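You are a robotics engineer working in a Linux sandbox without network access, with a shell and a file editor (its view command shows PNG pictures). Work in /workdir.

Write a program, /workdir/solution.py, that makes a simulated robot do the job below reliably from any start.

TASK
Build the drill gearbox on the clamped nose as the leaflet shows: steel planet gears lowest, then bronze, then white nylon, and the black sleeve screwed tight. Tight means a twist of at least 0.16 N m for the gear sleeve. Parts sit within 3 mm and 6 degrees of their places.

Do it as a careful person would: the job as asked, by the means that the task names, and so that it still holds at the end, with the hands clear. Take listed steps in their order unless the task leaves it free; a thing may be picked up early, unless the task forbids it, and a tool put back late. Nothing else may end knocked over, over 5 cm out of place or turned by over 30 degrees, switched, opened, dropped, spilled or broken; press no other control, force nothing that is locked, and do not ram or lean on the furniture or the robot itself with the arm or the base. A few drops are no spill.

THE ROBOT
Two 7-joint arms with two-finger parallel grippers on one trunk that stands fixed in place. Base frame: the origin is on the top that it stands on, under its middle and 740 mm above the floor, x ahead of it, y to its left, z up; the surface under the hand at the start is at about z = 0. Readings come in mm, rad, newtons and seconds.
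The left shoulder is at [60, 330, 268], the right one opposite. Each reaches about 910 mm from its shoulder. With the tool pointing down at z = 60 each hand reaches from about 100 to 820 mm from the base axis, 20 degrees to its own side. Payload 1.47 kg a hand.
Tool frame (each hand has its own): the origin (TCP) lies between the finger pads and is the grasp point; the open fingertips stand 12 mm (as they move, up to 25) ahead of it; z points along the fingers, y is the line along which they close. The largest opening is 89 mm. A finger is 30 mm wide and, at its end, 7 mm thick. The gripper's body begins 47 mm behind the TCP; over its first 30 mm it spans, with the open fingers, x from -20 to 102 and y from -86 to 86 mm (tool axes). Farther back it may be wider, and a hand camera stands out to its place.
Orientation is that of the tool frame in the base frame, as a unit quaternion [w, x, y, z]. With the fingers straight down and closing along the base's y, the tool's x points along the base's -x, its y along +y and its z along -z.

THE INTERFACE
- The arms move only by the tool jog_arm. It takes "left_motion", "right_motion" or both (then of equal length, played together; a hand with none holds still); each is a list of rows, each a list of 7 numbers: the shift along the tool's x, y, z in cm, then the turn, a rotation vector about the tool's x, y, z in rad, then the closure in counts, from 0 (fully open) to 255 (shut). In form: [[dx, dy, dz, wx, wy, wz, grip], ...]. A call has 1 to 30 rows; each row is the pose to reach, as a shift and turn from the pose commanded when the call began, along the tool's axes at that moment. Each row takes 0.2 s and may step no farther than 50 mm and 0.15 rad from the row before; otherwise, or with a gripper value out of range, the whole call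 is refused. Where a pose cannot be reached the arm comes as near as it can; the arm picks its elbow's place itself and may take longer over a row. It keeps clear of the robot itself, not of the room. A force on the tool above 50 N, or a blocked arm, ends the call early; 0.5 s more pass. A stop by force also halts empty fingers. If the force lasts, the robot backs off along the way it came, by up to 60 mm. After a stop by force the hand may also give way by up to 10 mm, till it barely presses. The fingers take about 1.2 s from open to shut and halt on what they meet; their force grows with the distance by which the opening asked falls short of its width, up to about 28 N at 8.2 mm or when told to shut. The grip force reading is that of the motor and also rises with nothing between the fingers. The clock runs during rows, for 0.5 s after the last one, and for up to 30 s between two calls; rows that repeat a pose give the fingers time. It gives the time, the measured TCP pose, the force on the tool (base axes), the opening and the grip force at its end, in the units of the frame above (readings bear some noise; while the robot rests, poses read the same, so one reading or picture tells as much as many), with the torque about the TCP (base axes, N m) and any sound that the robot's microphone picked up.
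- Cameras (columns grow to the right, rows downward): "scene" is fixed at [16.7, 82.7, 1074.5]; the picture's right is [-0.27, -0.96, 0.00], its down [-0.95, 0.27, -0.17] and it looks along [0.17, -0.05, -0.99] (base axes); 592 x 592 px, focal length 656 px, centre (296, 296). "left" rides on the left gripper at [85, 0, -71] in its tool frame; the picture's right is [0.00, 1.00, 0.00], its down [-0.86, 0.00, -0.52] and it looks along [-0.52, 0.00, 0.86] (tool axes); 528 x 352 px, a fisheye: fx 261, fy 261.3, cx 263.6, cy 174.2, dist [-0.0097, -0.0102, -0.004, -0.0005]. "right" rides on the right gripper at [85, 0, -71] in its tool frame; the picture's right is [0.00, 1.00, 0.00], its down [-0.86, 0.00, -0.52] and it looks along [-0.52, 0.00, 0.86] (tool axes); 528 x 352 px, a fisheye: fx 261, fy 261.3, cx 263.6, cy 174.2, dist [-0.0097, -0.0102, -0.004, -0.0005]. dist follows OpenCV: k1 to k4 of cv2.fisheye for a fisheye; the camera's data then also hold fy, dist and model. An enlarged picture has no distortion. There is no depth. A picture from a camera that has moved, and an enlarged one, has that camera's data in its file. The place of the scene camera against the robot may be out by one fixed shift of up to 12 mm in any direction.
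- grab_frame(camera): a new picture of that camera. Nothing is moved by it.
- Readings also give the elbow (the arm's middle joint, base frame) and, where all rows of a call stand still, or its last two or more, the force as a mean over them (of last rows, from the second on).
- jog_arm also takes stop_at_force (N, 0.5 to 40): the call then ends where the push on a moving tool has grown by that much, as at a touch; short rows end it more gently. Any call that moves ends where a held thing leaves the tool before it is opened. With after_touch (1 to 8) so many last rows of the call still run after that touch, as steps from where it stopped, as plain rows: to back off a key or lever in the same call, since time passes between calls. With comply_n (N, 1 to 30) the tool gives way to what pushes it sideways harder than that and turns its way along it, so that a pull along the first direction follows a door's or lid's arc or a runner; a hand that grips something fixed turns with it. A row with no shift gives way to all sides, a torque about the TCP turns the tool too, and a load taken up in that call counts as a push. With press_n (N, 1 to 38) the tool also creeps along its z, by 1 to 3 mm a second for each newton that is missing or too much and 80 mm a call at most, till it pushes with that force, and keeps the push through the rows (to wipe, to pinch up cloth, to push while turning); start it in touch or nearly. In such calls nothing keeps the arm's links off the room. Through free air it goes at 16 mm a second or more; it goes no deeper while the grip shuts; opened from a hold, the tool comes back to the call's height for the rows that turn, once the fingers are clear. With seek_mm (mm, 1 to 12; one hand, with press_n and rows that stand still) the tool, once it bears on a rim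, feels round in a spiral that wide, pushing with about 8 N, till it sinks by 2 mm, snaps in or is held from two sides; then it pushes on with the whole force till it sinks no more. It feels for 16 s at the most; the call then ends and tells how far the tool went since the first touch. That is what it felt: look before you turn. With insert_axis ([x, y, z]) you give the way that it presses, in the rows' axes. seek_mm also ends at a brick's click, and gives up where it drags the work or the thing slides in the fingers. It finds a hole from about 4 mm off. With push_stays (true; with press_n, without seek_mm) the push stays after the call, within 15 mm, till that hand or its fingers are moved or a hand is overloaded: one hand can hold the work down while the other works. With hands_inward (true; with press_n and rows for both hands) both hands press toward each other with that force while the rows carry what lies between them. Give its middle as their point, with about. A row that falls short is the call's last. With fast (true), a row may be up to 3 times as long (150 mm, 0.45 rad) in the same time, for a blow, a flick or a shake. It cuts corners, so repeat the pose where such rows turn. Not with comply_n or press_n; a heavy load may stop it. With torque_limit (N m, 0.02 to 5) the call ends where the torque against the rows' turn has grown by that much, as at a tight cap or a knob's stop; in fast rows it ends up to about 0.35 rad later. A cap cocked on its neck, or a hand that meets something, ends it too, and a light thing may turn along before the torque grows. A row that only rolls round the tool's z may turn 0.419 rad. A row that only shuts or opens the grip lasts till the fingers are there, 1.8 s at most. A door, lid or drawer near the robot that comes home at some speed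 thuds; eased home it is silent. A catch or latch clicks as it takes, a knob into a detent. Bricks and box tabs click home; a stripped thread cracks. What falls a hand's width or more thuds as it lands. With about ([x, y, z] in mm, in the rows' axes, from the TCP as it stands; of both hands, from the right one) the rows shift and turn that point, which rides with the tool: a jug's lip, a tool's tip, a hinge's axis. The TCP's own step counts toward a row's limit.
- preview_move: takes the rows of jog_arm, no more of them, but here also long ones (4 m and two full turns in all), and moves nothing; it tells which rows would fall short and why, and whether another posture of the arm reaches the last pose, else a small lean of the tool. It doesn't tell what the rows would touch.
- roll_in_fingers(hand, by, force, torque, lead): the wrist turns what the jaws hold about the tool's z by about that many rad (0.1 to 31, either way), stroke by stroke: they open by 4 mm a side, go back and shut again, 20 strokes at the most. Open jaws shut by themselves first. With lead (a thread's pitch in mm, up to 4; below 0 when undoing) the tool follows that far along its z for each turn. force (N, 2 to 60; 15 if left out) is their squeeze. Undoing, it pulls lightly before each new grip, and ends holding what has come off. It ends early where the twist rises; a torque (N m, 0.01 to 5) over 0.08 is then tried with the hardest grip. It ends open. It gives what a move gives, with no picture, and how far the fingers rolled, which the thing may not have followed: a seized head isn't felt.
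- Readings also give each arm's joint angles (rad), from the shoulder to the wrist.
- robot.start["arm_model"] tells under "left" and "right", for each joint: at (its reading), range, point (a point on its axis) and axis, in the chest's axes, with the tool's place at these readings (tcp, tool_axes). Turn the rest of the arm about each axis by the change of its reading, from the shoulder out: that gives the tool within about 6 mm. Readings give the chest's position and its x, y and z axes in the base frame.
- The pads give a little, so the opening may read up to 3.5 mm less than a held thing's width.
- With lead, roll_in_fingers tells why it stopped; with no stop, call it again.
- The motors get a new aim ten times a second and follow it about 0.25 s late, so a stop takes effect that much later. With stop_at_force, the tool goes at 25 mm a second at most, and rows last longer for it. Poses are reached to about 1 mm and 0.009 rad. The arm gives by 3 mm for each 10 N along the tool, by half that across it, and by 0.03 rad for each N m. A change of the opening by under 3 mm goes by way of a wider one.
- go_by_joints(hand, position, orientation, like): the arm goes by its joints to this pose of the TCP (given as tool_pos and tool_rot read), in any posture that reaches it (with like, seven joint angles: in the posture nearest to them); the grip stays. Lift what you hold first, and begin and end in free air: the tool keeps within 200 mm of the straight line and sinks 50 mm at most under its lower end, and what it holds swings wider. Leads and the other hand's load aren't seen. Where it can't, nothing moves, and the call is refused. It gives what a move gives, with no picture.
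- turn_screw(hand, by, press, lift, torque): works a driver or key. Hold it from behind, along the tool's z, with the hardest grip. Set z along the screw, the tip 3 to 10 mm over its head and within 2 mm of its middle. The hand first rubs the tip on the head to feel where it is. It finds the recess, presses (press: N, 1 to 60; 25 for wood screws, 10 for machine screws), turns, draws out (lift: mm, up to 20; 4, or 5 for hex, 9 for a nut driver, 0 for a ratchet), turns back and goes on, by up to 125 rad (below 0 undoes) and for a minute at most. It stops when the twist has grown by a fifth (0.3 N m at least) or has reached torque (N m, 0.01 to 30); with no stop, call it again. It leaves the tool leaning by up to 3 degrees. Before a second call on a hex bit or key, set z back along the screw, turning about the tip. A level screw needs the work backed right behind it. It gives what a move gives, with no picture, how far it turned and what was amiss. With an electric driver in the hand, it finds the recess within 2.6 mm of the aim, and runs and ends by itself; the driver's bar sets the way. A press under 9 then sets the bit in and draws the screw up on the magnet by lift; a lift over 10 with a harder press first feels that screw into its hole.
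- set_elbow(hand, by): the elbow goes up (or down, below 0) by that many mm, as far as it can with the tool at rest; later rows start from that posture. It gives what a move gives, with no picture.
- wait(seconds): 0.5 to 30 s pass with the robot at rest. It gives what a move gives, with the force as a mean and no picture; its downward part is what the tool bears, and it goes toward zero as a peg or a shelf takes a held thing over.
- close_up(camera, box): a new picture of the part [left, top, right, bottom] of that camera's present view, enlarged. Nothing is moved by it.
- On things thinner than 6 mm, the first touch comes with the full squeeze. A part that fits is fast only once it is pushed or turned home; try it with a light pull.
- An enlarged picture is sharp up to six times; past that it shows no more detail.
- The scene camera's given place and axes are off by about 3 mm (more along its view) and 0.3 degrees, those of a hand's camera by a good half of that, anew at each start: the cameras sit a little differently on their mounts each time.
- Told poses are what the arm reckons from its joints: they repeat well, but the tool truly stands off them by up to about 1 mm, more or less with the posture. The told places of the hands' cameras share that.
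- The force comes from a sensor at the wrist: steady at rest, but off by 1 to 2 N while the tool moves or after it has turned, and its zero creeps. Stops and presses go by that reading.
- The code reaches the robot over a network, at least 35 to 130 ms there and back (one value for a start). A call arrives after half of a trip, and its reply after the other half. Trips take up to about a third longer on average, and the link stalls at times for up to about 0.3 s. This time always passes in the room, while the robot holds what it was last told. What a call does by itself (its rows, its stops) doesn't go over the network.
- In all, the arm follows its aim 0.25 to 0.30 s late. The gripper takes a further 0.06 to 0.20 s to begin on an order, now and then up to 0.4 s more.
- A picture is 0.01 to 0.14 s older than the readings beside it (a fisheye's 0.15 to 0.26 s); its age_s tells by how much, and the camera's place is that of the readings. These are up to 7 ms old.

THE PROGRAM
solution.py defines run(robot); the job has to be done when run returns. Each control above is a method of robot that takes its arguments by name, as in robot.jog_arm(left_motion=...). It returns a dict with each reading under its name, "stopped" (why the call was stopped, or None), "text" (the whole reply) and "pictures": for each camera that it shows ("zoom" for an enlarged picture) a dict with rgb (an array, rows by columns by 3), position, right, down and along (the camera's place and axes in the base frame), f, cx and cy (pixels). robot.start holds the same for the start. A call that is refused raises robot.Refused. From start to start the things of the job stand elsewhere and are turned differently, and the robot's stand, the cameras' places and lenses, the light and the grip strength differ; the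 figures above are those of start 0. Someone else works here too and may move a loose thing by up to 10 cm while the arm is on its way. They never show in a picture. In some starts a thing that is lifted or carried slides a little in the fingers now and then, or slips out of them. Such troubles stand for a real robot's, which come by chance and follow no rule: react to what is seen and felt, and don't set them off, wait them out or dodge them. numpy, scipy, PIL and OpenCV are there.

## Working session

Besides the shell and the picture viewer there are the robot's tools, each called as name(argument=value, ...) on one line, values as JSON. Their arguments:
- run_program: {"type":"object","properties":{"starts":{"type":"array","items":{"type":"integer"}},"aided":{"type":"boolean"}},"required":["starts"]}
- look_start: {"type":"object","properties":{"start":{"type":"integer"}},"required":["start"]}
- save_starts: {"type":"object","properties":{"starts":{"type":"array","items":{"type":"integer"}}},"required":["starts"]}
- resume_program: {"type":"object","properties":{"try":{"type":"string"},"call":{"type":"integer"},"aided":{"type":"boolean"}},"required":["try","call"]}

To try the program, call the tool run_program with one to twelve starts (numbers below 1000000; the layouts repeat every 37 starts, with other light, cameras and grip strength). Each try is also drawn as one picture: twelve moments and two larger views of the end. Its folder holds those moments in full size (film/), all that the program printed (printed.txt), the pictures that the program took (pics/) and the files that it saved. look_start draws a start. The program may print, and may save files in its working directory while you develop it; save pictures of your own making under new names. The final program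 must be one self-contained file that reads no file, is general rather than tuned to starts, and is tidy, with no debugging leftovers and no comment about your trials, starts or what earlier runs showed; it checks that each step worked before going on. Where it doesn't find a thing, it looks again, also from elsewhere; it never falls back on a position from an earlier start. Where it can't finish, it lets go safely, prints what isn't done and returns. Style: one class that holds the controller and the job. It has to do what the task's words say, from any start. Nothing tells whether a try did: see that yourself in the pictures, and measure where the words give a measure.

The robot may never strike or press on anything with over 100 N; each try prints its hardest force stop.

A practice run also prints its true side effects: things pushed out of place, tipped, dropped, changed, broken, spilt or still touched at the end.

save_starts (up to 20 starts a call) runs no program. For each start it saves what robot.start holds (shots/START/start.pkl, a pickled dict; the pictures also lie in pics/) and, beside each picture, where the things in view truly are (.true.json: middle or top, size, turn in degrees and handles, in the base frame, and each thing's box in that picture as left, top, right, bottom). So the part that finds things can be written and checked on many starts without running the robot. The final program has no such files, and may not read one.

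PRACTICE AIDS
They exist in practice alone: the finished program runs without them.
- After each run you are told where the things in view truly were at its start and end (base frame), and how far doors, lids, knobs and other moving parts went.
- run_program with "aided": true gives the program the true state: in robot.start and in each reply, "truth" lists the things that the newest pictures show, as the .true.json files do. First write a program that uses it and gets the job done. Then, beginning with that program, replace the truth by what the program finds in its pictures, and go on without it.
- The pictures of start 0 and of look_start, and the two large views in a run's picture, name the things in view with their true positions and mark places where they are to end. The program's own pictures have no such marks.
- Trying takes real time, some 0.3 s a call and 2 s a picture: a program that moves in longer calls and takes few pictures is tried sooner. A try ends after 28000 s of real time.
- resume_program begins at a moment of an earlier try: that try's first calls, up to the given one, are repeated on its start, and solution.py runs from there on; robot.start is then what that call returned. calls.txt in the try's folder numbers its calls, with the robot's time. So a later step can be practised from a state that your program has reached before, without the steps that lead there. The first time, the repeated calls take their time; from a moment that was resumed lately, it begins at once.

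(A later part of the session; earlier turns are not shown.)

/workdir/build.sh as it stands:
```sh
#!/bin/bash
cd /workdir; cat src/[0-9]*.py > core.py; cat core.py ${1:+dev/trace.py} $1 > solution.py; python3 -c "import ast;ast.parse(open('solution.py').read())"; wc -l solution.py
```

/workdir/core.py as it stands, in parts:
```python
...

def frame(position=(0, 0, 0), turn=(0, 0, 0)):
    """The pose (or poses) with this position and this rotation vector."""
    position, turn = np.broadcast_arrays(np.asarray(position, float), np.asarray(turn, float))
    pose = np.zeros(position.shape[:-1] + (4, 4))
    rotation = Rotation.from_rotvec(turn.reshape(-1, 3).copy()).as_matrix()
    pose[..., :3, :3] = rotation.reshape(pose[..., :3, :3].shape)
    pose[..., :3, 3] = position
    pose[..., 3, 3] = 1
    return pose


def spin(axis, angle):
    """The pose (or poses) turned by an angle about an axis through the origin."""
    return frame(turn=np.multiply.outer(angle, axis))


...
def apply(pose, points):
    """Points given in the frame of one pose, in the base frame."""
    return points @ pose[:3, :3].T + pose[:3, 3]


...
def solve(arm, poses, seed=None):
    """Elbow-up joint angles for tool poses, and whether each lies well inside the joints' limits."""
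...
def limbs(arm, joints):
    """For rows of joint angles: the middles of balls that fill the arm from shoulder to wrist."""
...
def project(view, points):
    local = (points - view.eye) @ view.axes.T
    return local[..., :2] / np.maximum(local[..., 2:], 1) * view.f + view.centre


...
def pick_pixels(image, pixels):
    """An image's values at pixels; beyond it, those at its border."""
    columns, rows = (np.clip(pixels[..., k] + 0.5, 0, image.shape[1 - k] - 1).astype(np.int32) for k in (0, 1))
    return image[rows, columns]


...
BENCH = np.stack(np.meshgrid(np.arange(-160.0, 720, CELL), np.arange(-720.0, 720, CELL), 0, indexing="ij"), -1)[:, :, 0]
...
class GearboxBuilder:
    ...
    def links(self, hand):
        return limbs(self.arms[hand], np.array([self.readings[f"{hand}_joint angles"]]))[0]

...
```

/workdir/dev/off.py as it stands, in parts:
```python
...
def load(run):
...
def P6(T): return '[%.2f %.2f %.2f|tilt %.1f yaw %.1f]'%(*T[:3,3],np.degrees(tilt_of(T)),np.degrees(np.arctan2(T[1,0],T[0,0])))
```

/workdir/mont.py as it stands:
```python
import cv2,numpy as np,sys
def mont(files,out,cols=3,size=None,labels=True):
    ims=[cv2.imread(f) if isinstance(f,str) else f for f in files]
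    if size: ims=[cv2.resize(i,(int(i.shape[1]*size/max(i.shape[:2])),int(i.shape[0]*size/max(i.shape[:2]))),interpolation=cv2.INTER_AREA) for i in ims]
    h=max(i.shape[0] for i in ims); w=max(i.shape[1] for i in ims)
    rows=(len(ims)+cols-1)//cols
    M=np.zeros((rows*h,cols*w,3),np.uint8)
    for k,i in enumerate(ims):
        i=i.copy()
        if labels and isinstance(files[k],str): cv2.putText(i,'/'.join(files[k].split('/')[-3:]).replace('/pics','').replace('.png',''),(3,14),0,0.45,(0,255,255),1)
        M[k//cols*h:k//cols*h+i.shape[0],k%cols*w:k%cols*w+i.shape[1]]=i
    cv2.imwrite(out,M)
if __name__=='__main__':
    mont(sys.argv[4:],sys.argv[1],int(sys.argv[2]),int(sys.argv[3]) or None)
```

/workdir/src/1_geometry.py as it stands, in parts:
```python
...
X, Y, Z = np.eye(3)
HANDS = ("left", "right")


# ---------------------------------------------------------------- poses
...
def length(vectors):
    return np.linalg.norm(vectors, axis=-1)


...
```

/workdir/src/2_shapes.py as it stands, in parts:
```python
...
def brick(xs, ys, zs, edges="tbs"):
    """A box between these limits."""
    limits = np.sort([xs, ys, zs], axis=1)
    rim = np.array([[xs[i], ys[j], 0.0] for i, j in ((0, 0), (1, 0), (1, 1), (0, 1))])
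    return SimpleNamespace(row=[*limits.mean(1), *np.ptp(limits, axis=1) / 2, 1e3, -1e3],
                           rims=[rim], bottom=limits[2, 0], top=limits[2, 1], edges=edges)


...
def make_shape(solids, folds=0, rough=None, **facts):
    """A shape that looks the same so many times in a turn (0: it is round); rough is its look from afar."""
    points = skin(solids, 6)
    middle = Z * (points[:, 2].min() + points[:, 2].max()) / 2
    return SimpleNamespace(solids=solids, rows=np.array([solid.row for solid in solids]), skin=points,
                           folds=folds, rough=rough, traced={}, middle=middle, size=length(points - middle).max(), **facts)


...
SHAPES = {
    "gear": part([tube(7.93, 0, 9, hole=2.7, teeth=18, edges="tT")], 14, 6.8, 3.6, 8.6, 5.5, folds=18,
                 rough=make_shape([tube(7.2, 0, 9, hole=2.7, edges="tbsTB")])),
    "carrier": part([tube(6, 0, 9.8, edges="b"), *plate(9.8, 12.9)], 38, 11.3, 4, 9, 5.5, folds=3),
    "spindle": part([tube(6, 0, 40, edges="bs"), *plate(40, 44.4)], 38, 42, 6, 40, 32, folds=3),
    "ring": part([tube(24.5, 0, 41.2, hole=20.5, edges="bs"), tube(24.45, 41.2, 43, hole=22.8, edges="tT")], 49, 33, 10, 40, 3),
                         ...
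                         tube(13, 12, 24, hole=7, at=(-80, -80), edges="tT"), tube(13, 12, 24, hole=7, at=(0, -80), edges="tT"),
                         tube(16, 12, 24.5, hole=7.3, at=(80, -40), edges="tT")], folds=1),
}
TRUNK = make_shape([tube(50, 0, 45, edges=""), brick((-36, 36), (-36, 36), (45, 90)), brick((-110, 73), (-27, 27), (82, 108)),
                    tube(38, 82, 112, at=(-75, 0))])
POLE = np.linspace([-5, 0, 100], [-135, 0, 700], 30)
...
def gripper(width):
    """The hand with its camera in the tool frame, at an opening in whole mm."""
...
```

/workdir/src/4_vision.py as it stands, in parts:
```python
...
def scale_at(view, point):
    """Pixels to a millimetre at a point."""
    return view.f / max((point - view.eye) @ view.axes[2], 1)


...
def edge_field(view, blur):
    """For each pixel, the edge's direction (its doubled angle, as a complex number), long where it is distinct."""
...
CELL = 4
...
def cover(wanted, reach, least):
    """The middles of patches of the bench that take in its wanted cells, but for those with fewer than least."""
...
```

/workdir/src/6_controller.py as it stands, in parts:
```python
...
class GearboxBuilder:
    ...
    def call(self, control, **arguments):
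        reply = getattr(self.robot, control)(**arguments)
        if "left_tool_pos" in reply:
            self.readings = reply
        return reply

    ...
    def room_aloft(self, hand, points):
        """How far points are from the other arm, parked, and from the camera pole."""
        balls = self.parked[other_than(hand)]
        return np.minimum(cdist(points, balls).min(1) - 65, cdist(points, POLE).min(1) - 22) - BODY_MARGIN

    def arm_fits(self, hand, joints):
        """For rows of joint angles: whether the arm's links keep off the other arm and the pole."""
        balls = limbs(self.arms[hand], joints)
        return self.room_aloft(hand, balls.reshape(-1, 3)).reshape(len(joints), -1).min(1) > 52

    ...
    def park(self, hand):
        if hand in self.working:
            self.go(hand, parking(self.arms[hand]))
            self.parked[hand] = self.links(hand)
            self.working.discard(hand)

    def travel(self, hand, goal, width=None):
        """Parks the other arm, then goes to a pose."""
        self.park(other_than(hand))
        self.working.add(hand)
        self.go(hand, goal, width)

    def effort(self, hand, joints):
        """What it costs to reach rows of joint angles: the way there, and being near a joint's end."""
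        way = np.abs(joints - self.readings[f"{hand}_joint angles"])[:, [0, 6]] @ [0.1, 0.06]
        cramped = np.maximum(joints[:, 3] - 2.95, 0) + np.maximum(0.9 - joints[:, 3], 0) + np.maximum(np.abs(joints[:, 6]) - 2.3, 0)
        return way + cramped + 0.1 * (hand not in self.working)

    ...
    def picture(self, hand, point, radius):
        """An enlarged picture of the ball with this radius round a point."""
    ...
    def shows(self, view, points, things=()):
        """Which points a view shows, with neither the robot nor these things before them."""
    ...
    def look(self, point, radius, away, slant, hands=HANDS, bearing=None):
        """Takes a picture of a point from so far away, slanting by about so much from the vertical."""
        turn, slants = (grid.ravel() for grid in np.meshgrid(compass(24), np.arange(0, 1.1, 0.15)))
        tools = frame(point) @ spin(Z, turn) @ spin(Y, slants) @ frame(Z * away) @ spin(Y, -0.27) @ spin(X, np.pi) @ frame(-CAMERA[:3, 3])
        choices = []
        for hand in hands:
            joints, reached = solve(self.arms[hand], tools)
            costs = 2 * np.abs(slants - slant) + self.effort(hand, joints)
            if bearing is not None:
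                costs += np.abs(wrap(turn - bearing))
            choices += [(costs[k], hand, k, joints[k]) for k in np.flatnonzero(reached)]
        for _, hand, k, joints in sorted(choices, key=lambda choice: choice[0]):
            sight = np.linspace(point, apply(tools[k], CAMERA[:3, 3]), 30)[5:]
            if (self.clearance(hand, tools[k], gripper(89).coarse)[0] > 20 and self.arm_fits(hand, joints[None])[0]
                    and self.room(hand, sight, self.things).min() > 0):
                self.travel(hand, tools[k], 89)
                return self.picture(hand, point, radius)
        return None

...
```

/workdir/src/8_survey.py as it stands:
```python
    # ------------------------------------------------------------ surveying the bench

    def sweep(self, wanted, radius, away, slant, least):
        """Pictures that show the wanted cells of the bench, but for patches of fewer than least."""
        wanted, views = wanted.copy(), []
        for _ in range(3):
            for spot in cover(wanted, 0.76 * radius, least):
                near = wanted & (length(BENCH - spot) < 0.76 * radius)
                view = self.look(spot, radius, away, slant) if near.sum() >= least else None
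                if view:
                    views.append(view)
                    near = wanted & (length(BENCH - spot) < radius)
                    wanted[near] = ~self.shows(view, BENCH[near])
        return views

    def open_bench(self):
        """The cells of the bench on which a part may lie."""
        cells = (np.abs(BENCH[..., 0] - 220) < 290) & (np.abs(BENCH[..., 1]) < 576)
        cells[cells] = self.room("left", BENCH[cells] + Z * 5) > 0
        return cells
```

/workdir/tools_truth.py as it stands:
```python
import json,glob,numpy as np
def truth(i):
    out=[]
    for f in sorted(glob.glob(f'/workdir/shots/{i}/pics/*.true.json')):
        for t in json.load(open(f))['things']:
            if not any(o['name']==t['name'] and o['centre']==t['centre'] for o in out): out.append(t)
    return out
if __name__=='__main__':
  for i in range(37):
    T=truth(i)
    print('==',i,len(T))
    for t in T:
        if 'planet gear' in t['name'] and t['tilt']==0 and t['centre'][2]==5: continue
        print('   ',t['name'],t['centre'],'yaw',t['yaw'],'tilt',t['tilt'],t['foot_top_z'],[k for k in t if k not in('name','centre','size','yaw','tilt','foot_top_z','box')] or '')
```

run_program(starts=[17,36,7,14])

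```text
start 17: the program ran to its end; ended at 77 s after 29 calls; force stops 0; side effects: none; picture: runs/028_start17/film.png
truly, at the start (base frame, mm): output spindle middle [400.0, -80.0, 13.0], turned -154.0 degrees; steel planet gear middle [269.0, 187.0, 5.0], turned -154.0 degrees; steel planet gear middle [487.0, 174.0, 5.0], turned -104.0 degrees; steel planet gear middle [366.0, -15.0, 5.0], turned -49.0 degrees; planet carrier middle [379.0, -264.0, 11.0], turned 104.0 degrees; bronze planet gear middle [-46.0, 71.0, 5.0], turned 57.0 degrees; bronze planet gear middle [385.0, 137.0, 5.0], turned -59.0 degrees; bronze planet gear middle [178.0, 55.0, 5.0], turned -86.0 degrees; planet carrier middle [159.0, -256.0, 11.0], turned -157.0 degrees; nylon planet gear middle [264.0, -83.0, 5.0], turned 109.0 degrees; nylon planet gear middle [307.0, 96.0, 7.0], turned 19.0 degrees; nylon planet gear middle [164.0, -68.0, 5.0], turned 35.0 degrees; ring gear middle [258.0, 128.0, 22.0], turned 107.0 degrees; thrust washer middle [301.0, -145.0, 27.0], turned 92.0 degrees; drill motor middle [300.0, -52.0, 22.0], turned -18.0 degrees; gear sleeve middle [97.0, 92.0, 29.0], turned -7.0 degrees
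truly, at the end (base frame, mm): output spindle middle [400.0, -80.0, 13.0], turned -154.0 degrees; steel planet gear middle [269.0, 187.0, 5.0], turned -154.0 degrees; steel planet gear middle [487.0, 174.0, 5.0], turned -104.0 degrees; steel planet gear middle [366.0, -15.0, 5.0], turned -49.0 degrees; planet carrier middle [379.0, -264.0, 11.0], turned 104.0 degrees; bronze planet gear middle [-46.0, 71.0, 5.0], turned 57.0 degrees; bronze planet gear middle [385.0, 137.0, 5.0], turned -59.0 degrees; bronze planet gear middle [178.0, 55.0, 5.0], turned -86.0 degrees; planet carrier middle [159.0, -256.0, 11.0], turned -157.0 degrees; nylon planet gear middle [264.0, -83.0, 5.0], turned 109.0 degrees; nylon planet gear middle [307.0, 96.0, 7.0], turned 19.0 degrees; nylon planet gear middle [164.0, -68.0, 5.0], turned 35.0 degrees; ring gear middle [258.0, 128.0, 22.0], turned 107.0 degrees; thrust washer middle [301.0, -145.0, 27.0], turned 92.0 degrees; drill motor middle [300.0, -52.0, 22.0], turned -18.0 degrees; gear sleeve middle [97.0, 92.0, 29.0], turned -7.0 degrees

start 36: the program ran to its end; ended at 79 s after 29 calls; force stops 0; side effects: none; picture: runs/028_start36/film.png
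truly, at the start (base frame, mm): output spindle middle [139.0, -223.0, 13.0], turned -102.0 degrees; steel planet gear middle [176.0, 127.0, 5.0], turned -67.0 degrees; steel planet gear middle [73.0, -195.0, 5.0], turned -54.0 degrees; steel planet gear middle [274.0, -90.0, 5.0], turned 40.0 degrees; planet carrier middle [366.0, -56.0, 11.0], turned -100.0 degrees; bronze planet gear middle [160.0, -53.0, 5.0], turned -162.0 degrees; bronze planet gear middle [112.0, 206.0, 5.0], turned -113.0 degrees; bronze planet gear middle [414.0, 159.0, 5.0], turned -31.0 degrees; planet carrier middle [181.0, 67.0, 11.0], turned -25.0 degrees; nylon planet gear middle [407.0, 40.0, 5.0], turned 134.0 degrees; nylon planet gear middle [216.0, 243.0, 5.0], turned 96.0 degrees; nylon planet gear middle [251.0, 308.0, 5.0], turned 5.0 degrees; ring gear middle [316.0, 36.0, 22.0], turned 130.0 degrees; thrust washer middle [291.0, -169.0, 27.0], turned 78.0 degrees; drill motor middle [452.0, -273.0, 21.0], turned 102.0 degrees; gear sleeve middle [318.0, 219.0, 29.0], turned 15.0 degrees
truly, at the end (base frame, mm): output spindle middle [139.0, -223.0, 13.0], turned -102.0 degrees; steel planet gear middle [176.0, 127.0, 5.0], turned -67.0 degrees; steel planet gear middle [73.0, -195.0, 5.0], turned -54.0 degrees; steel planet gear middle [274.0, -90.0, 5.0], turned 40.0 degrees; planet carrier middle [366.0, -56.0, 11.0], turned -100.0 degrees; bronze planet gear middle [160.0, -53.0, 5.0], turned -162.0 degrees; bronze planet gear middle [112.0, 206.0, 5.0], turned -113.0 degrees; bronze planet gear middle [414.0, 159.0, 5.0], turned -31.0 degrees; planet carrier middle [181.0, 67.0, 11.0], turned -25.0 degrees; nylon planet gear middle [407.0, 40.0, 5.0], turned 134.0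 degrees; nylon planet gear middle [216.0, 243.0, 5.0], turned 96.0 degrees; nylon planet gear middle [251.0, 308.0, 5.0], turned 5.0 degrees; ring gear middle [316.0, 36.0, 22.0], turned 130.0 degrees; thrust washer middle [291.0, -169.0, 27.0], turned 78.0 degrees; drill motor middle [452.0, -273.0, 21.0], turned 102.0 degrees; gear sleeve middle [318.0, 219.0, 29.0], turned 15.0 degrees

start 7: the program crashed; ended at 36 s after 13 calls; force stops 0; side effects: none; picture: runs/028_start7/film.png
truly, at the start (base frame, mm): output spindle middle [201.0, 162.0, 14.0], turned -136.0 degrees; steel planet gear middle [187.0, 201.0, 5.0], turned -174.0 degrees; steel planet gear middle [191.0, 149.0, 5.0], turned 150.0 degrees; steel planet gear middle [345.0, 226.0, 5.0], turned 161.0 degrees; planet carrier middle [92.0, -52.0, 11.0], turned 149.0 degrees; bronze planet gear middle [266.0, 426.0, 5.0], turned 161.0 degrees; bronze planet gear middle [276.0, 116.0, 5.0], turned 91.0 degrees; bronze planet gear middle [379.0, 176.0, 5.0], turned 64.0 degrees; planet carrier middle [417.0, -99.0, 11.0], turned -15.0 degrees; nylon planet gear middle [301.0, 81.0, 5.0], turned 19.0 degrees; nylon planet gear middle [281.0, 44.0, 5.0], turned -10.0 degrees; nylon planet gear middle [393.0, 102.0, 5.0], turned 2.0 degrees; ring gear middle [185.0, 403.0, 22.0], turned -104.0 degrees; thrust washer middle [264.0, -71.0, 27.0], turned 86.0 degrees; drill motor middle [388.0, -18.0, 38.0], turned -149.0 degrees; gear sleeve middle [33.0, 156.0, 29.0], turned 48.0 degrees
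truly, at the end (base frame, mm): output spindle middle [201.0, 162.0, 14.0], turned -136.0 degrees; steel planet gear middle [187.0, 201.0, 5.0], turned -174.0 degrees; steel planet gear middle [191.0, 149.0, 5.0], turned 150.0 degrees; steel planet gear middle [345.0, 226.0, 5.0], turned 161.0 degrees; planet carrier middle [92.0, -52.0, 11.0], turned 149.0 degrees; bronze planet gear middle [266.0, 426.0, 5.0], turned 161.0 degrees; bronze planet gear middle [276.0, 116.0, 5.0], turned 91.0 degrees; bronze planet gear middle [379.0, 176.0, 5.0], turned 64.0 degrees; planet carrier middle [417.0, -99.0, 11.0], turned -15.0 degrees; nylon planet gear middle [301.0, 81.0, 5.0], turned 19.0 degrees; nylon planet gear middle [281.0, 44.0, 5.0], turned -10.0 degrees; nylon planet gear middle [393.0, 102.0, 5.0], turned 2.0 degrees; ring gear middle [185.0, 403.0, 22.0], turned -104.0 degrees; thrust washer middle [264.0, -71.0, 27.0], turned 86.0 degrees; drill motor middle [388.0, -18.0, 38.0], turned -149.0 degrees; gear sleeve middle [33.0, 156.0, 29.0], turned 48.0 degrees
Traceback (most recent call last):
  File "solution.py", line 1156, in run
    views=b.sweep(b.open_bench(),190,400,0,60)
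  File "solution.py", line 1065, in sweep
    view = self.look(spot, radius, away, slant) if near.sum() >= least else None
           ~~~~~~~~~^^^^^^^^^^^^^^^^^^^^^^^^^^^
  File "solution.py", line 758, in look
    self.travel(hand, tools[k], 89)
    ~~~~~~~~~~~^^^^^^^^^^^^^^^^^^^^
  File "solution.py", line 703, in travel
    self.go(hand, goal, width)
    ~~~~~~~^^^^^^^^^^^^^^^^^^^
  File "solution.py", line 687, in go
    raise RuntimeError(f"the hand was stopped on its way ({stopped})")
RuntimeError: the hand was stopped on its way (out of reach)

start 14: the program ran to its end; ended at 95 s after 33 calls; force stops 0; side effects: none; picture: runs/028_start14/film.png
truly, at the start (base frame, mm): output spindle middle [154.0, -93.0, 27.0], turned 167.0 degrees; steel planet gear middle [235.0, -316.0, 5.0], turned -5.0 degrees; steel planet gear middle [351.0, 59.0, 5.0], turned -48.0 degrees; steel planet gear middle [346.0, -149.0, 5.0], turned -139.0 degrees; planet carrier middle [362.0, -447.0, 23.0], turned 87.0 degrees; bronze planet gear middle [78.0, -255.0, 5.0], turned -179.0 degrees; bronze planet gear middle [387.0, -94.0, 5.0], turned 41.0 degrees; bronze planet gear middle [271.0, -269.0, 5.0], turned 163.0 degrees; planet carrier middle [104.0, -423.0, 11.0], turned -63.0 degrees; nylon planet gear middle [394.0, -251.0, 5.0], turned -159.0 degrees; nylon planet gear middle [201.0, -314.0, 5.0], turned -58.0 degrees; nylon planet gear middle [280.0, -36.0, 5.0], turned -175.0 degrees; ring gear middle [267.0, -108.0, 22.0], turned -8.0 degrees; thrust washer middle [290.0, -382.0, 27.0], turned 97.0 degrees; drill motor middle [102.0, -199.0, 38.0], turned 3.0 degrees; gear sleeve middle [165.0, 100.0, 29.0], turned 120.0 degrees
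truly, at the end (base frame, mm): output spindle middle [154.0, -93.0, 27.0], turned 167.0 degrees; steel planet gear middle [235.0, -316.0, 5.0], turned -5.0 degrees; steel planet gear middle [351.0, 59.0, 5.0], turned -48.0 degrees; steel planet gear middle [346.0, -149.0, 5.0], turned -139.0 degrees; planet carrier middle [362.0, -447.0, 23.0], turned 87.0 degrees; bronze planet gear middle [78.0, -255.0, 5.0], turned -179.0 degrees; bronze planet gear middle [387.0, -94.0, 5.0], turned 41.0 degrees; bronze planet gear middle [271.0, -269.0, 5.0], turned 163.0 degrees; planet carrier middle [104.0, -423.0, 11.0], turned -63.0 degrees; nylon planet gear middle [394.0, -251.0, 5.0], turned -159.0 degrees; nylon planet gear middle [201.0, -314.0, 5.0], turned -58.0 degrees; nylon planet gear middle [280.0, -36.0, 5.0], turned -175.0 degrees; ring gear middle [267.0, -108.0, 22.0], turned -8.0 degrees; thrust washer middle [290.0, -382.0, 27.0], turned 97.0 degrees; drill motor middle [102.0, -199.0, 38.0], turned 3.0 degrees; gear sleeve middle [165.0, 100.0, 29.0], turned 120.0 degrees
```

```bash
cd /workdir && cut -c1-330 runs/028_start7/log.txt | tail -5; tail -1 runs/028_start17/log.txt; grep jog runs/028_start14/log.txt | cut -c1-150; python3 mont.py /tmp/m.png 5 320 runs/028_start14/pics/*zoom.png
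```

```text
  #6 jog_ r n13 1.4s [309.2 -396.7 308.5|tilt 15.6 yaw -30] F [-0.1, -0.7, -0.3] Tz 0.02 w 88.8 0.0 q3 0.02 
  #8 jog_ r n30 2.9s [158.3 -142.4 307.0|tilt 13.7 yaw 167] F [0.0, -0.3, 0.0] Tz -0.01 w 88.8 0.0 q3 -0.20 
  #9 jog_ r n6 0.9s [139.4 -135.8 308.7|tilt 15.3 yaw 180] F [0.0, 0.0, 0.2] Tz -0.01 w 88.8 0.0 q3 -0.22 
  #11 jog_ r n12 1.3s [408.1 -181.1 308.6|tilt 15.6 yaw 135] F [0.0, -0.2, -0.4] Tz -0.01 w 88.8 0.0 q3 -0.64 
  #13 jog_ r n16 1.8s [152.1 150.3 309.5|tilt 14.9 yaw 178] F [-0.3, 0.1, -0.4] Tz 0.01 w 88.8 0.2 q3 -0.12 ['right hand out of reach, approached as far as the arm can: row 13 (row 13: the arm would meet the other arm; short by 15.0 mm and 0.017 rad)']
11 35.139538049697876 {'jog_arm': 32.81319832801819, 'close_up': 9.128695011138916}
  #1 jog_ l n30 2.7s [372.3 593.6 336.6|tilt 0.7 yaw 18] F [5.7, 3.3, 3.5] Tz 0.0 w 88.9 0.0 q3 -0.34 
  #2 jog_ l n9 1.3s [286.5 647.4 328.1|tilt 0.1 yaw 55] F [5.3, 2.9, 3.4] Tz -0.01 w 88.9 0.1 q3 -0.40 
  #3 jog_ r n23 2.3s [286.4 -646.9 327.8|tilt 0.0 yaw -54] F [-0.2, -1.0, -0.1] Tz -0.02 w 88.9 0.2 q3 -0.12 
  #4 jog_ r n12 1.4s [84.0 -458.6 313.1|tilt 1.9 yaw -75] F [-0.3, -0.9, 0.3] Tz -0.02 w 88.9 0.1 q3 -0.12 
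  #6 jog_ r n13 1.4s [303.4 -411.8 308.7|tilt 15.3 yaw -15] F [0.0, -1.4, 0.2] Tz 0.02 w 88.9 0.0 q3 0.11 
  #8 jog_ r n30 2.6s [138.5 -135.9 308.3|tilt 15.5 yaw -180] F [0.0, 0.1, -0.1] Tz 0.0 w 88.9 0.1 q3 0.04 
  #9 jog_ r n3 0.7s [138.7 -135.8 308.3|tilt 15.5 yaw -180] F [0.3, 0.1, -0.4] Tz 0.01 w 88.9 0.1 q3 0.04 
  #11 jog_ r n11 1.3s [408.7 -180.4 308.5|tilt 15.7 yaw 135] F [-0.1, -0.5, -0.1] Tz -0.03 w 88.9 0.1 q3 -0.26 
  #13 jog_ r n16 1.7s [130.5 124.6 308.3|tilt 15.3 yaw 150] F [-0.2, -0.3, -0.1] Tz -0.02 w 88.9 0.2 q3 0.32 
  #15 jog_ r n11 1.3s [395.7 101.8 308.2|tilt 15.6 yaw 120] F [-0.3, -0.5, 0.1] Tz -0.04 w 88.9 0.1 q3 0.12 
  #17 jog_ r n30 2.8s [287.0 -647.5 328.0|tilt 0.2 yaw -54] F [-0.2, -1.4, 0.1] Tz -0.03 w 88.9 0.1 q3 -0.61 
  #18 jog_ l n27 2.6s [130.3 467.7 309.2|tilt 15.4 yaw -150] F [-1.7, -1.2, -1.1] Tz -0.02 w 88.9 0.0 q3 0.17 
  #20 jog_ l n17 1.8s [395.6 381.2 308.3|tilt 15.5 yaw 120] F [2.9, 1.3, 1.9] Tz 0.12 w 88.9 0.0 q3 0.56 
  #22 jog_ l n14 1.7s [286.7 647.6 327.7|tilt 0.2 yaw 55] F [5.3, 3.3, 3.3] Tz -0.01 w 88.9 0.1 q3 -0.20 
  #23 jog_ r n30 2.8s [-77.7 -478.5 318.6|tilt 11.4 yaw 109] F [0.4, 1.0, 0.1] Tz 0.02 w 88.9 0.1 q3 -0.39 
  #24 jog_ r n11 1.3s [-83.1 -406.4 308.8|tilt 15.6 yaw 60] F [0.6, 1.7, -0.4] Tz 0.02 w 88.9 0.1 q3 -0.13 
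  #26 jog_ r n30 2.5s [169.4 -656.0 331.2|tilt 3.0 yaw -101] F [-0.3, -0.9, 0.1] Tz -0.03 w 88.9 0.1 q3 -0.10 
  #27 jog_ r n11 1.4s [287.2 -647.4 328.3|tilt 0.1 yaw -55] F [-0.3, -1.2, 0.2] Tz -0.03 w 88.9 0.1 q3 -0.07 
  #28 jog_ l n28 2.4s [67.9 10.5 314.7|tilt 6.7 yaw -60] F [5.2, 3.3, 3.4] Tz -0.11 w 88.9 0.1 q3 0.69 
  #30 jog_ l n11 1.3s [199.1 249.3 305.3|tilt 10.2 yaw -30] F [5.4, 3.8, 3.6] Tz 0.16 w 88.9 0.1 q3 0.15 
  #32 jog_ l n22 2.0s [-0.1 466.0 305.6|tilt 10.3 yaw 90] F [4.2, 3.4, 2.8] Tz -0.12 w 88.9 0.1 q3 -0.47 
12 43.880682945251465 {'jog_arm': 39.44417643547058, 'close_up': 9.25679612159729}
```

View /tmp/m.png

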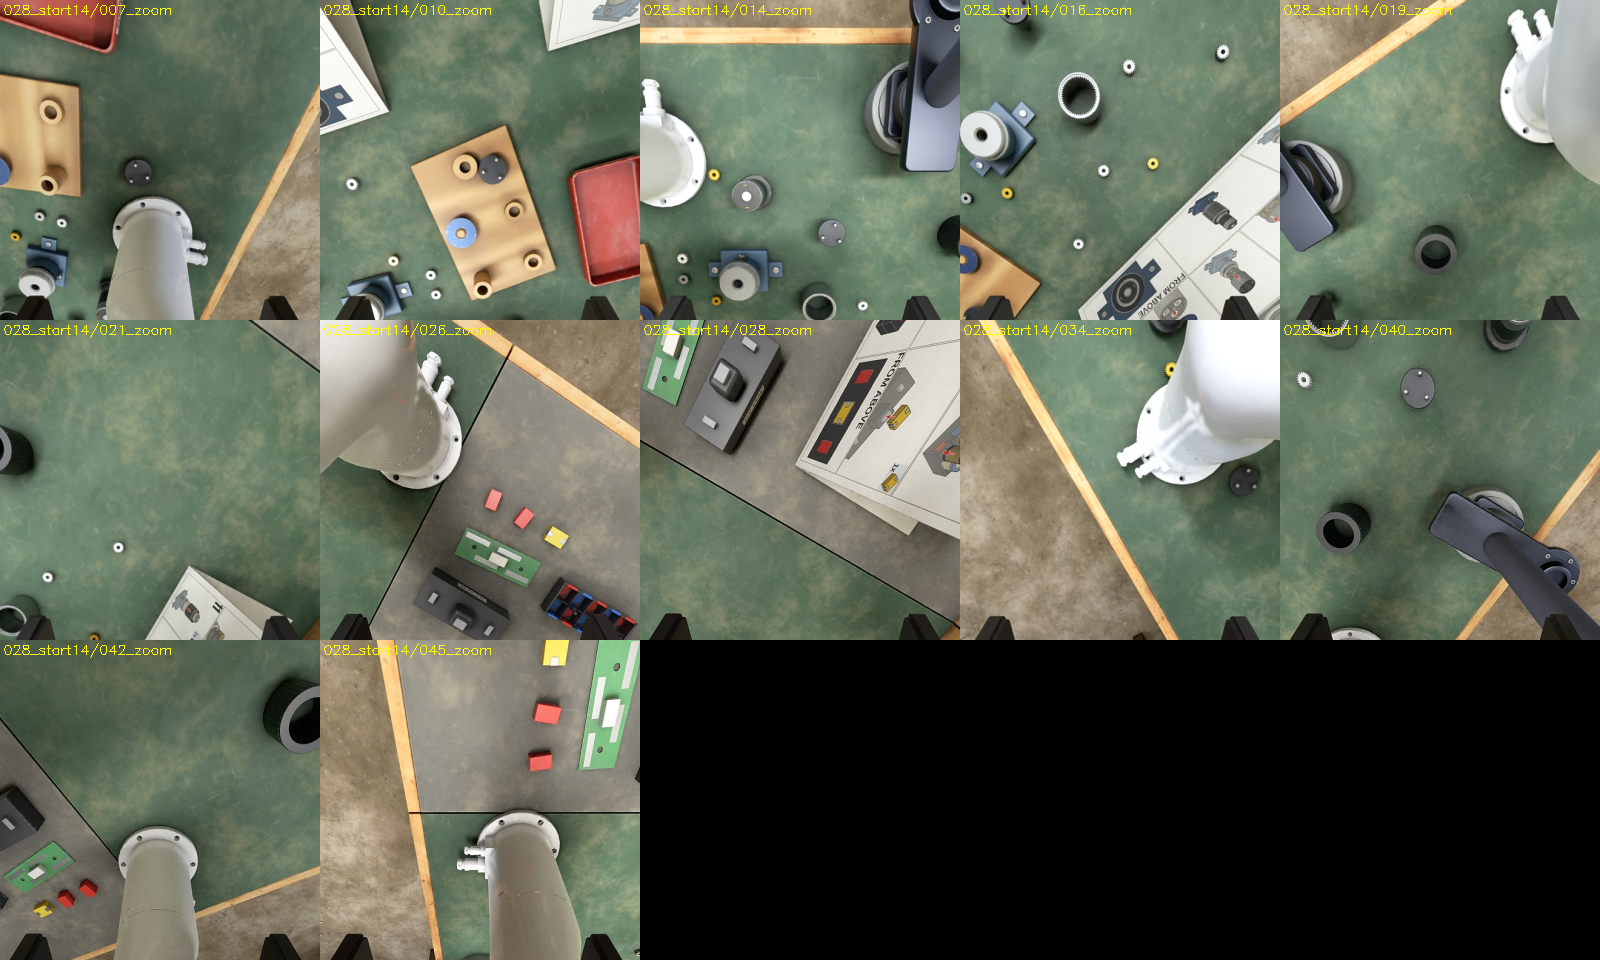

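```bash
cd /workdir && head -4 runs/028_start7/log.txt | cut -c1-160; cat > dev/t5.py <<'E'
from off import *
V=load('028_start7'); v=list(V.values())[-1]
st=pickle.load(open(f'/workdir/shots/7/start.pkl','rb')); b=GearboxBuilder(SimpleNamespace(start=st))
L=v.links[-42:]; print(L[::6])
T=frame([152.1,150.3,309.5])@spin(Z,np.radians(178))@spin(Y,-0.27)@spin(X,np.pi)
g=apply(T,gripper(89).skin); d=cdist(g,L); k=np.unravel_index(d.argmin(),d.shape); print(d.min(),g[k[0]],L[k[1]],k[1])
q=solve(b.arms['right'],T)[0]; R=limbs(b.arms['right'],q)[0]; d=cdist(R,L); k=np.unravel_index(d.argmin(),d.shape); print(d.min(),R[k[0]],L[k[1]],k)
E
cd dev; python3 t5.py; grep -h "out of reach" ../runs/*/log.txt | grep -o "row [0-9]*: [a-z' ]*" | sed 's/row [0-9]*: //' | sort | uniq -c
```

```text
  #1 jog_ l n23 2.3s [287.4 647.2 328.1|tilt 0.2 yaw 55] F [-1.2, 1.7, -1.3] Tz -0.02 w 88.8 0.0 q3 0.48 
  #2 jog_ r n30 3.0s [377.0 -585.2 326.2|tilt 0.1 yaw -19] F [0.3, -0.1, 0.0] Tz -0.02 w 88.8 0.0 q3 -0.55 
  #3 jog_ r n9 1.2s [286.6 -647.6 327.8|tilt 0.3 yaw -54] F [-0.1, -0.1, 0.1] Tz -0.01 w 88.8 0.1 q3 -0.59 
  #4 jog_ r n12 1.2s [76.0 -459.1 313.2|tilt 1.8 yaw -90] F [-0.1, -0.4, -0.4] Tz -0.01 w 88.8 0.0 q3 -0.25 
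[[129.98 326.39 268.1 ]
 [ -9.84 333.46 268.1 ]
 [ 60.07 329.92 268.1 ]
 [ 55.09 230.68 543.72]
 [ 81.42 273.26 559.56]
 [252.94 579.25 575.2 ]
 [287.65 646.87 478.21]]
101.86124296008092 [ 80.34 167.82 434.31] [ 56.09 250.53 488.6 ] 16
173.3009902009289 [192.05 148.83 453.85] [ 56.09 250.53 488.6 ] (np.int64(35), np.int64(16))
      2 the arm would meet the other arm
```

```bash
cd /workdir && python3 - <<'E'
def sub(f,a,b,n=1):
    s=open(f).read(); assert a in s,(f,a); open(f,'w').write(s.replace(a,b,n))
c='src/6_controller.py'
sub(c,'cdist(points, balls).min(1) - 65','cdist(points, balls).min(1) - 78')
sub(c,'.min(1) > 52','.min(1) > 42')
sub(c,'''            self.parked[hand] = self.links(hand)
''','''            if abs(self.readings[f"{hand}_joint angles"][2]) > 0.3:
                self.call("set_elbow", hand=hand, by=100)
            self.parked[hand] = self.links(hand)
''')
sub(c,'''            costs = 2 * np.abs(slants - slant) + self.effort(hand, joints)
''','''            across = -point[1] * np.sign(self.arms[hand].points[0, 1])
            costs = 2 * np.abs(slants - slant) + self.effort(hand, joints) + max(across - 60, 0) / 150
''')
sub(c,'''                self.travel(hand, tools[k], 89)
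                return self.picture(hand, point, radius)
        return None
''','''                try:
                    self.travel(hand, tools[k], 89)
                    return self.picture(hand, point, radius)
                except Setback:
                    tries -= 1
                    if not tries:
                        break
        return None
''')
sub(c,'''        choices = []
        for hand in hands:''','''        choices, tries = [], 3
        for hand in hands:''')
for f in (c,'src/7_planner.py'):
    s=open(f).read().replace('RuntimeError','Setback'); open(f,'w').write(s)
sub('src/1_geometry.py','''HANDS = ("left", "right")
''','''HANDS = ("left", "right")
Setback = RuntimeError
''')
E
./build.sh; cat > dev/t6.py <<'E'
from off import *
ims=[]
for i in (17,36,14):
    V=list(load(f'028_start{i}').values()); st=pickle.load(open(f'/workdir/shots/{i}/start.pkl','rb')); b=GearboxBuilder(SimpleNamespace(start=st))
    best=np.full(BENCH.shape[:2],1e9); im=np.zeros(BENCH.shape,np.float32); t=time.time()
    for v in V:
        P=BENCH+Z*10; seen=b.shows(v,P.reshape(-1,3)).reshape(P.shape[:2]); d=length((P-v.eye)[...,:2]); m=seen&(d<best)
        c=pick_pixels(cv2.blur(v.rgb,(5,5)),project(v,P[m])); im[m]=c; best[m]=d[m]
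        a=pick_pixels(v.rgb,project(v,P[seen])); g=a[(a[:,1]>a[:,0]*1.08)&(a[:,1]>a[:,2]*1.05)]
        print(i,v.n,v.side,len(g)*100//len(a),np.median(g,0) if len(g) else None)
    print(time.time()-t)
    ims.append(cv2.resize(np.uint8(im[::-1,::-1,::-1]),None,fx=2,fy=2,interpolation=cv2.INTER_NEAREST))
mont(ims,'/tmp/m.png',2)
E
cd dev; python3 t6.py
```

```text
1086 solution.py
17 6 right 51 [74. 87. 67.]
17 8 right 52 [76. 88. 68.]
17 12 left 64 [72. 85. 66.]
17 14 left 45 [68. 79. 61.]
17 16 left 82 [79. 94. 74.]
17 18 left 82 [77. 89. 70.]
17 20 left 60 [ 90. 106.  83.]
17 22 left 73 [ 91. 105.  82.]
17 24 left 78 [74. 87. 68.]
17 27 left 61 [81. 92. 70.]
17 29 left 56 [83. 97. 76.]
1.0941376686096191
36 6 right 49 [80. 94. 74.]
36 8 right 52 [80. 95. 73.]
36 12 left 66 [100. 118.  93.]
36 14 left 50 [ 91. 107.  84.]
36 16 left 86 [119. 142. 114.]
36 18 left 73 [136. 159. 128.]
36 20 left 67 [119. 140. 112.]
36 22 left 80 [120. 140. 110.]
36 24 left 83 [114. 135. 108.]
36 27 left 68 [112. 129. 100.]
36 29 left 61 [122. 144. 115.]
1.027540922164917
14 5 right 63 [79. 97. 78.]
14 7 right 62 [102.5 122.  101. ]
14 10 right 81 [110. 135. 112.]
14 12 right 65 [106. 126. 104.]
14 14 right 88 [106. 126. 102.]
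14 16 right 90 [108. 129. 106.]
14 19 left 15 [ 94. 117.  92.]
14 21 left 38 [100. 118.  96.]
14 25 right 54 [ 97. 120.  98.]
14 29 left 87 [ 93. 112.  91.]
14 31 left 59 [ 90. 107.  87.]
14 33 left 24 [114. 137. 108.]
1.059316635131836
```

View /tmp/m.png

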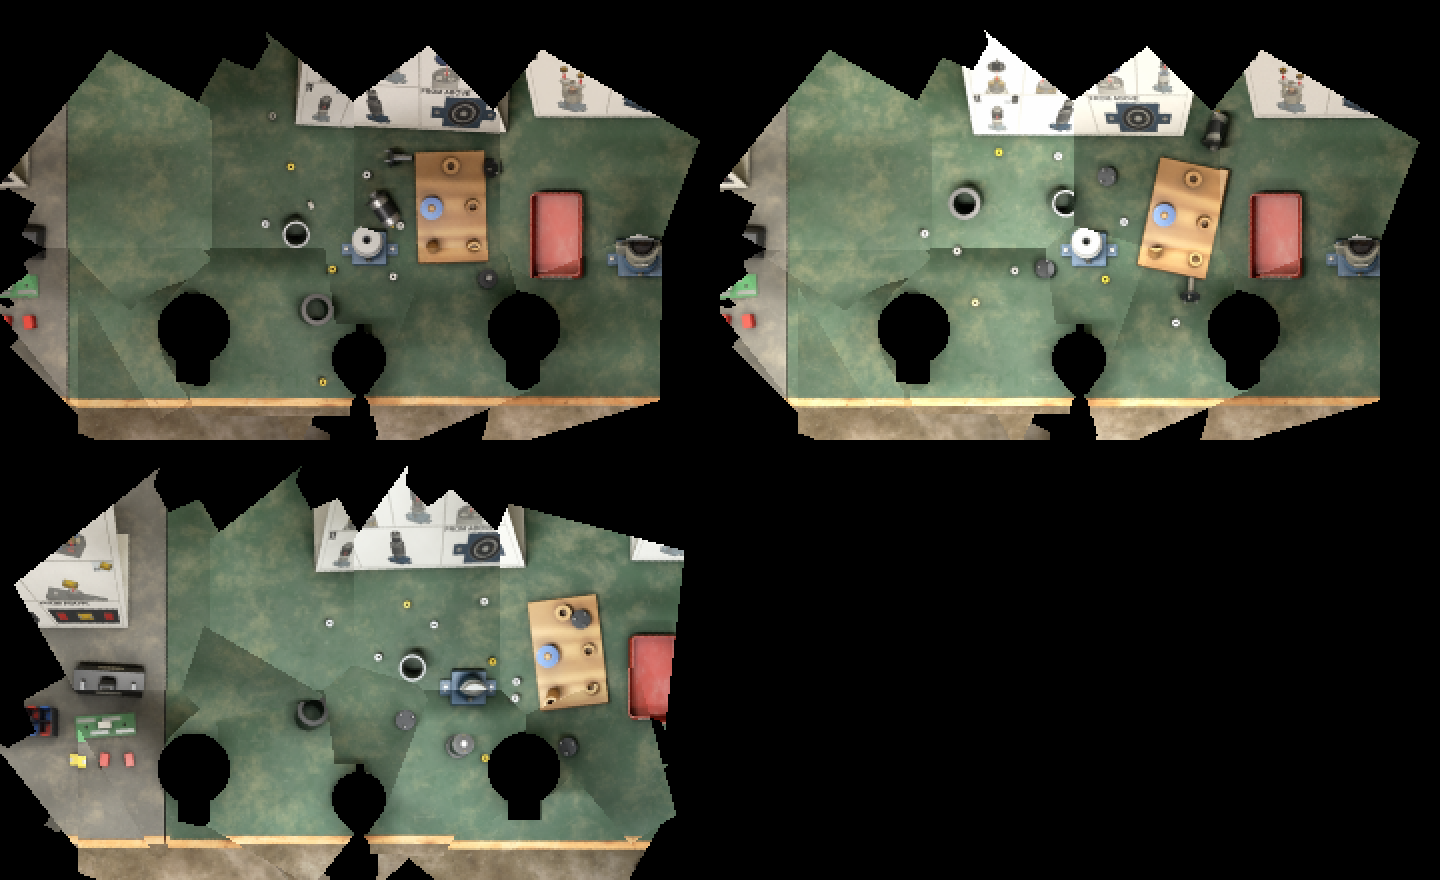

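```bash
cd /workdir && cat > dev/t7.py <<'E'
from off import *
from tools_truth import truth
ims=[]
G=np.stack(np.meshgrid(np.arange(900,-160,-3.),np.arange(800,-800,-3.),0,indexing='ij'),-1)[:,:,0]
for i in (15,32,19,9):
    p=pickle.load(open(f'/workdir/shots/{i}/start.pkl','rb'))['pictures']['scene']
    A=np.array([p['right'],p['down'],p['along']]); l=(G-p['position'])@A.T; px=np.float32(l[...,:2]/l[...,2:]*p['f']+[p['cx'],p['cy']])
    im=cv2.remap(p['rgb'][...,::-1].copy(),px,None,cv2.INTER_LINEAR)
    for x in range(0,900,200): cv2.line(im,(0,(900-x)//3),(12,(900-x)//3),(0,255,255),1); cv2.putText(im,str(x),(14,(900-x)//3),0,.35,(0,255,255))
    for y in range(-600,800,200): cv2.putText(im,'|%d'%y,((800-y)//3,10),0,.35,(0,255,255))
    ims.append(im)
mont(ims,'/tmp/m.png',2)
r=[]
for i in range(37):
    T=truth(i); w=[t for t in T if 'washer' in t['name']][0]['centre']; P=np.array([t['centre'] for t in T]); r.append((P[:,1].min()-w[1],P[:,1].max()-w[1]))
print(np.sort(np.array(r)[:,0])[:8],np.sort(np.array(r)[:,1])[-8:])
E
cd dev; python3 t7.py
```

```text
[-165. -164. -160. -149. -145. -145. -144. -133.] [482. 482. 482. 482. 483. 484. 497. 529.]
```

View /tmp/m.png

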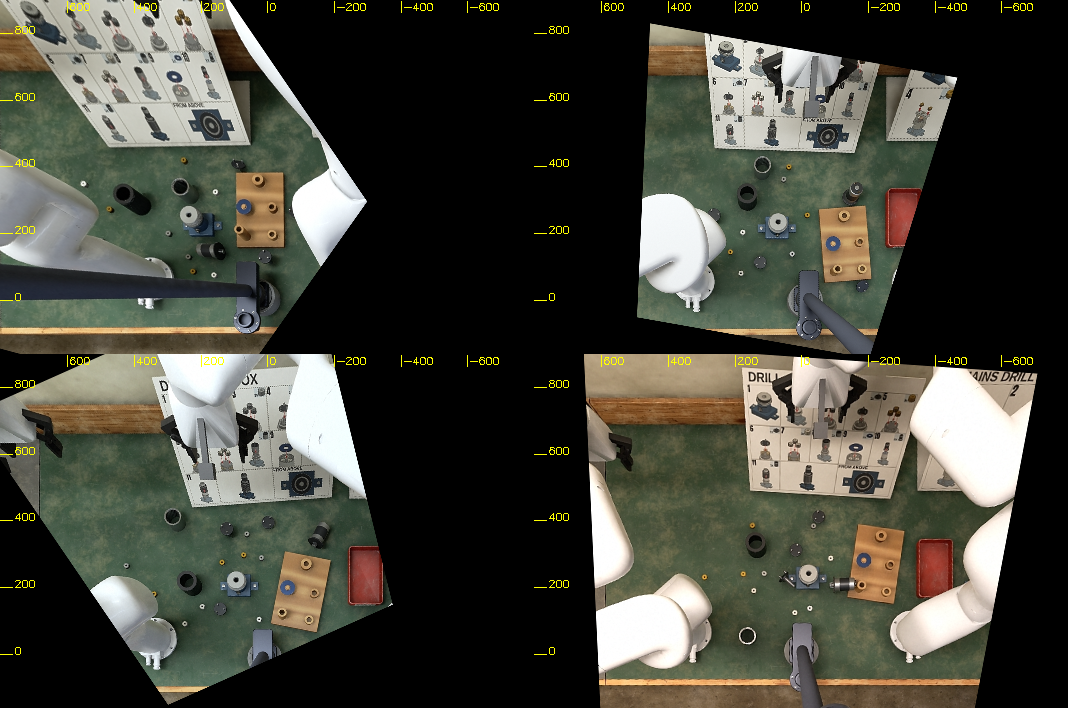

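```bash
cd /workdir && cat >> src/4_vision.py <<'E'
def pad(mask, reach):
    """A mask grown by so many cells (or shrunk, below 0)."""
    return ndimage.distance_transform_edt(~mask) <= reach if reach > 0 else ndimage.distance_transform_edt(mask) > -reach


def hull_of_largest(mask):
    labels = ndimage.label(mask)[0]
    largest = labels == np.bincount(labels[mask], minlength=1).argmax()
    corners = cv2.convexHull(np.argwhere(largest)[:, ::-1].astype(np.int32))
    return cv2.fillConvexPoly(np.zeros(mask.shape, np.uint8), corners, 1) > 0


def rectangles(votes, xs, ys, margins, turn):
    """Poses at which a rectangle with these limits holds votes above 0, and its margins along x and y hold
    votes below 0, with a score up to 1. It is turned by no more than turn. The best come first."""
    ticks = np.arange(-240.0, 241, CELL)
    grid = np.stack(np.meshgrid(ticks, ticks, 0, indexing="ij"), -1)[:, :, 0]
    angles, scores = np.arange(-turn, turn, 0.025), []
    for angle in angles:
        x, y = np.moveaxis(apply(spin(Z, -angle), grid)[..., :2], -1, 0)
        inside = (x > xs[0]) & (x < xs[1]) & (y > ys[0]) & (y < ys[1])
        beside = ~inside & (x > xs[0] - margins[0]) & (x < xs[1] + margins[1]) & (y > ys[0] - margins[2]) & (y < ys[1] + margins[2])
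        scores.append(cv2.filter2D(votes, -1, np.float32(inside / inside.sum() - beside / beside.sum()) / 2, borderType=cv2.BORDER_CONSTANT))
    best, which = np.max(scores, 0), np.argmax(scores, 0)
    peaks = np.argwhere((best == ndimage.maximum_filter(best, round(1.6 * np.ptp(ys) / CELL))) & (best > 0))
    found = [(float(best[i, j]), frame(BENCH[i, j], Z * angles[which[i, j]])) for i, j in peaks]
    return sorted(found, key=lambda pair: -pair[0])


E
python3 - <<'E'
def sub(f,a,b,n=1):
    s=open(f).read(); assert a in s,(f,a); open(f,'w').write(s.replace(a,b,n))
sub('/workdir/src/2_shapes.py','''folds=1),
}''','''folds=1),
    "tray": make_shape([brick((-90, 90), (-55, 55), (0, 28))]),
    "leaflet": make_shape([brick((-3, 200), (-216, 216), (0, 330))]),
}''')
E
cat >> src/8_survey.py <<'E'
    def chart(self, views):
        """Maps of the bench from views: where it was seen, its colour against the mat's, and where it has sharp edges."""
        cells = BENCH + Z * 6
        offset, colour = np.full(cells.shape[:2], np.inf), np.zeros(cells.shape, np.float32)
        busy = np.zeros(cells.shape[:2], bool)
        for view in views:
            seen = self.shows(view, cells, self.things)
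            pixels = project(view, cells[seen])
            scale = scale_at(view, cells[seen].mean(0))
            rgb = pick_pixels(cv2.GaussianBlur(view.rgb, (0, 0), 1.5 * scale), pixels)
            mat = rgb[rgb.argmax(1) == 1, 1]
            edges = np.abs(edge_field(view, 0.8 * scale)) > 0.6
            busy[seen] |= pick_pixels(cv2.blur(np.float32(edges), (round(5 * scale),) * 2), pixels) > 0.25
            nearer = length(cells[seen] - view.eye) < offset[seen]
            colour[seen] = np.where(nearer[:, None], rgb / (np.median(mat) if len(mat) else 110), colour[seen])
            offset[seen] = np.minimum(offset[seen], length(cells[seen] - view.eye))
        return offset < np.inf, colour, busy

    def add(self, kind, pose, shape=None):
        thing = SimpleNamespace(kind=kind, shape=shape or SHAPES[kind], pose=pose, base=None, failures=[], looks=[])
        self.things.append(thing)
        return thing

    def find_furniture(self, views):
        """Finds the mat, the leaflets, the tray and the wooden block by their colours."""
        seen, colour, _ = self.chart(views)
        red, green, blue = np.moveaxis(colour, -1, 0)
        self.mat = pad(hull_of_largest(pad(seen & (green > 1.04 * red) & (green > 1.04 * blue), -1)), -3)

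        def votes(mask):
            return np.float32(seen * (2 * mask - 1))

        card = ndimage.binary_closing(colour.min(-1) > 1.35, iterations=4)
        for score, pose in rectangles(votes(card), (0, 32), (-212, 212), (24, 0, 24), 0.6):
            LOG('leaflet', '%.2f' % score, P6(pose))
            if score > 0.3:
                self.add("leaflet", pose @ spin(Y, 0.61))
        for score, pose in rectangles(votes(red > 1.5 * green), (-88, 88), (-52, 52), (12, 12, 12), np.pi / 2)[:2]:
            LOG('tray', '%.2f' % score, P6(pose))
            if score > 0.4:
                self.add("tray", pose)
        wood = (red > 1.12 * green) & (red < 1.6 * green) & (green > 1.22 * blue) & self.mat
        for score, pose in rectangles(votes(wood), (-109, 109), (-69, 69), (12, 12, 12), np.pi / 2)[:2]:
            LOG('block', '%.2f' % score, P6(pose))

E
./build.sh; cat >> dev/off.py <<'E'
def LOG(*a): print(*a)
core.LOG=LOG; core.P6=P6
def builder(i):
    return GearboxBuilder(SimpleNamespace(start=pickle.load(open(f'/workdir/shots/{i%37}/start.pkl','rb'))))
E
cat > dev/t6.py <<'E'
from off import *
ims=[]
for i in (17,36,14):
    V=list(load(f'028_start{i}').values()); b=builder(i); t=time.time()
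    b.find_furniture(V); print(time.time()-t)
    seen,c,busy=b.chart(V); busy&=b.mat
    im=np.uint8(np.clip(c*110,0,255))[...,::-1].copy(); im[~b.mat]//=2; im[busy]=(255,0,255)
    sp=cover(busy,0.76*95,6); print(len(sp))
    for s in sp: cv2.circle(im,(int((s[1]+720)/4),int((s[0]+160)/4)),18,(0,255,255),1)
    ims.append(cv2.resize(im[::-1,::-1],None,fx=2,fy=2,interpolation=cv2.INTER_NEAREST))
mont(ims,'/tmp/m.png',2)
E
cd dev; python3 t6.py
```

```text
1162 solution.py
leaflet 0.81 [460.00 -84.00 0.00|tilt 0.0 yaw -2.9]
leaflet 0.53 [484.00 -532.00 0.00|tilt 0.0 yaw -1.4]
tray 0.89 [248.00 -396.00 0.00|tilt 0.0 yaw -2.6]
tray 0.31 [36.00 320.00 0.00|tilt 0.0 yaw -18.4]
block 0.79 [304.00 -184.00 0.00|tilt 0.0 yaw 0.2]
block 0.31 [40.00 -332.00 0.00|tilt 0.0 yaw 1.7]
2.3350272178649902
36
leaflet 0.79 [448.00 4.00 0.00|tilt 0.0 yaw -1.4]
leaflet 0.53 [480.00 -548.00 0.00|tilt 0.0 yaw -1.4]
tray 0.86 [248.00 -392.00 0.00|tilt 0.0 yaw -2.6]
tray 0.31 [36.00 320.00 0.00|tilt 0.0 yaw -18.4]
block 0.75 [280.00 -208.00 0.00|tilt 0.0 yaw -12.7]
block 0.75 [284.00 -208.00 0.00|tilt 0.0 yaw -12.7]
2.304356813430786
28
leaflet 0.80 [464.00 -124.00 0.00|tilt 0.0 yaw 0.0]
leaflet 0.43 [340.00 672.00 0.00|tilt 0.0 yaw 0.0]
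tray 0.66 [244.00 -588.00 0.00|tilt 0.0 yaw -4.1]
tray 0.31 [36.00 320.00 0.00|tilt 0.0 yaw -18.4]
block 0.80 [292.00 -420.00 0.00|tilt 0.0 yaw 6.0]
block 0.30 [44.00 328.00 0.00|tilt 0.0 yaw 1.7]
2.3211123943328857
27
```

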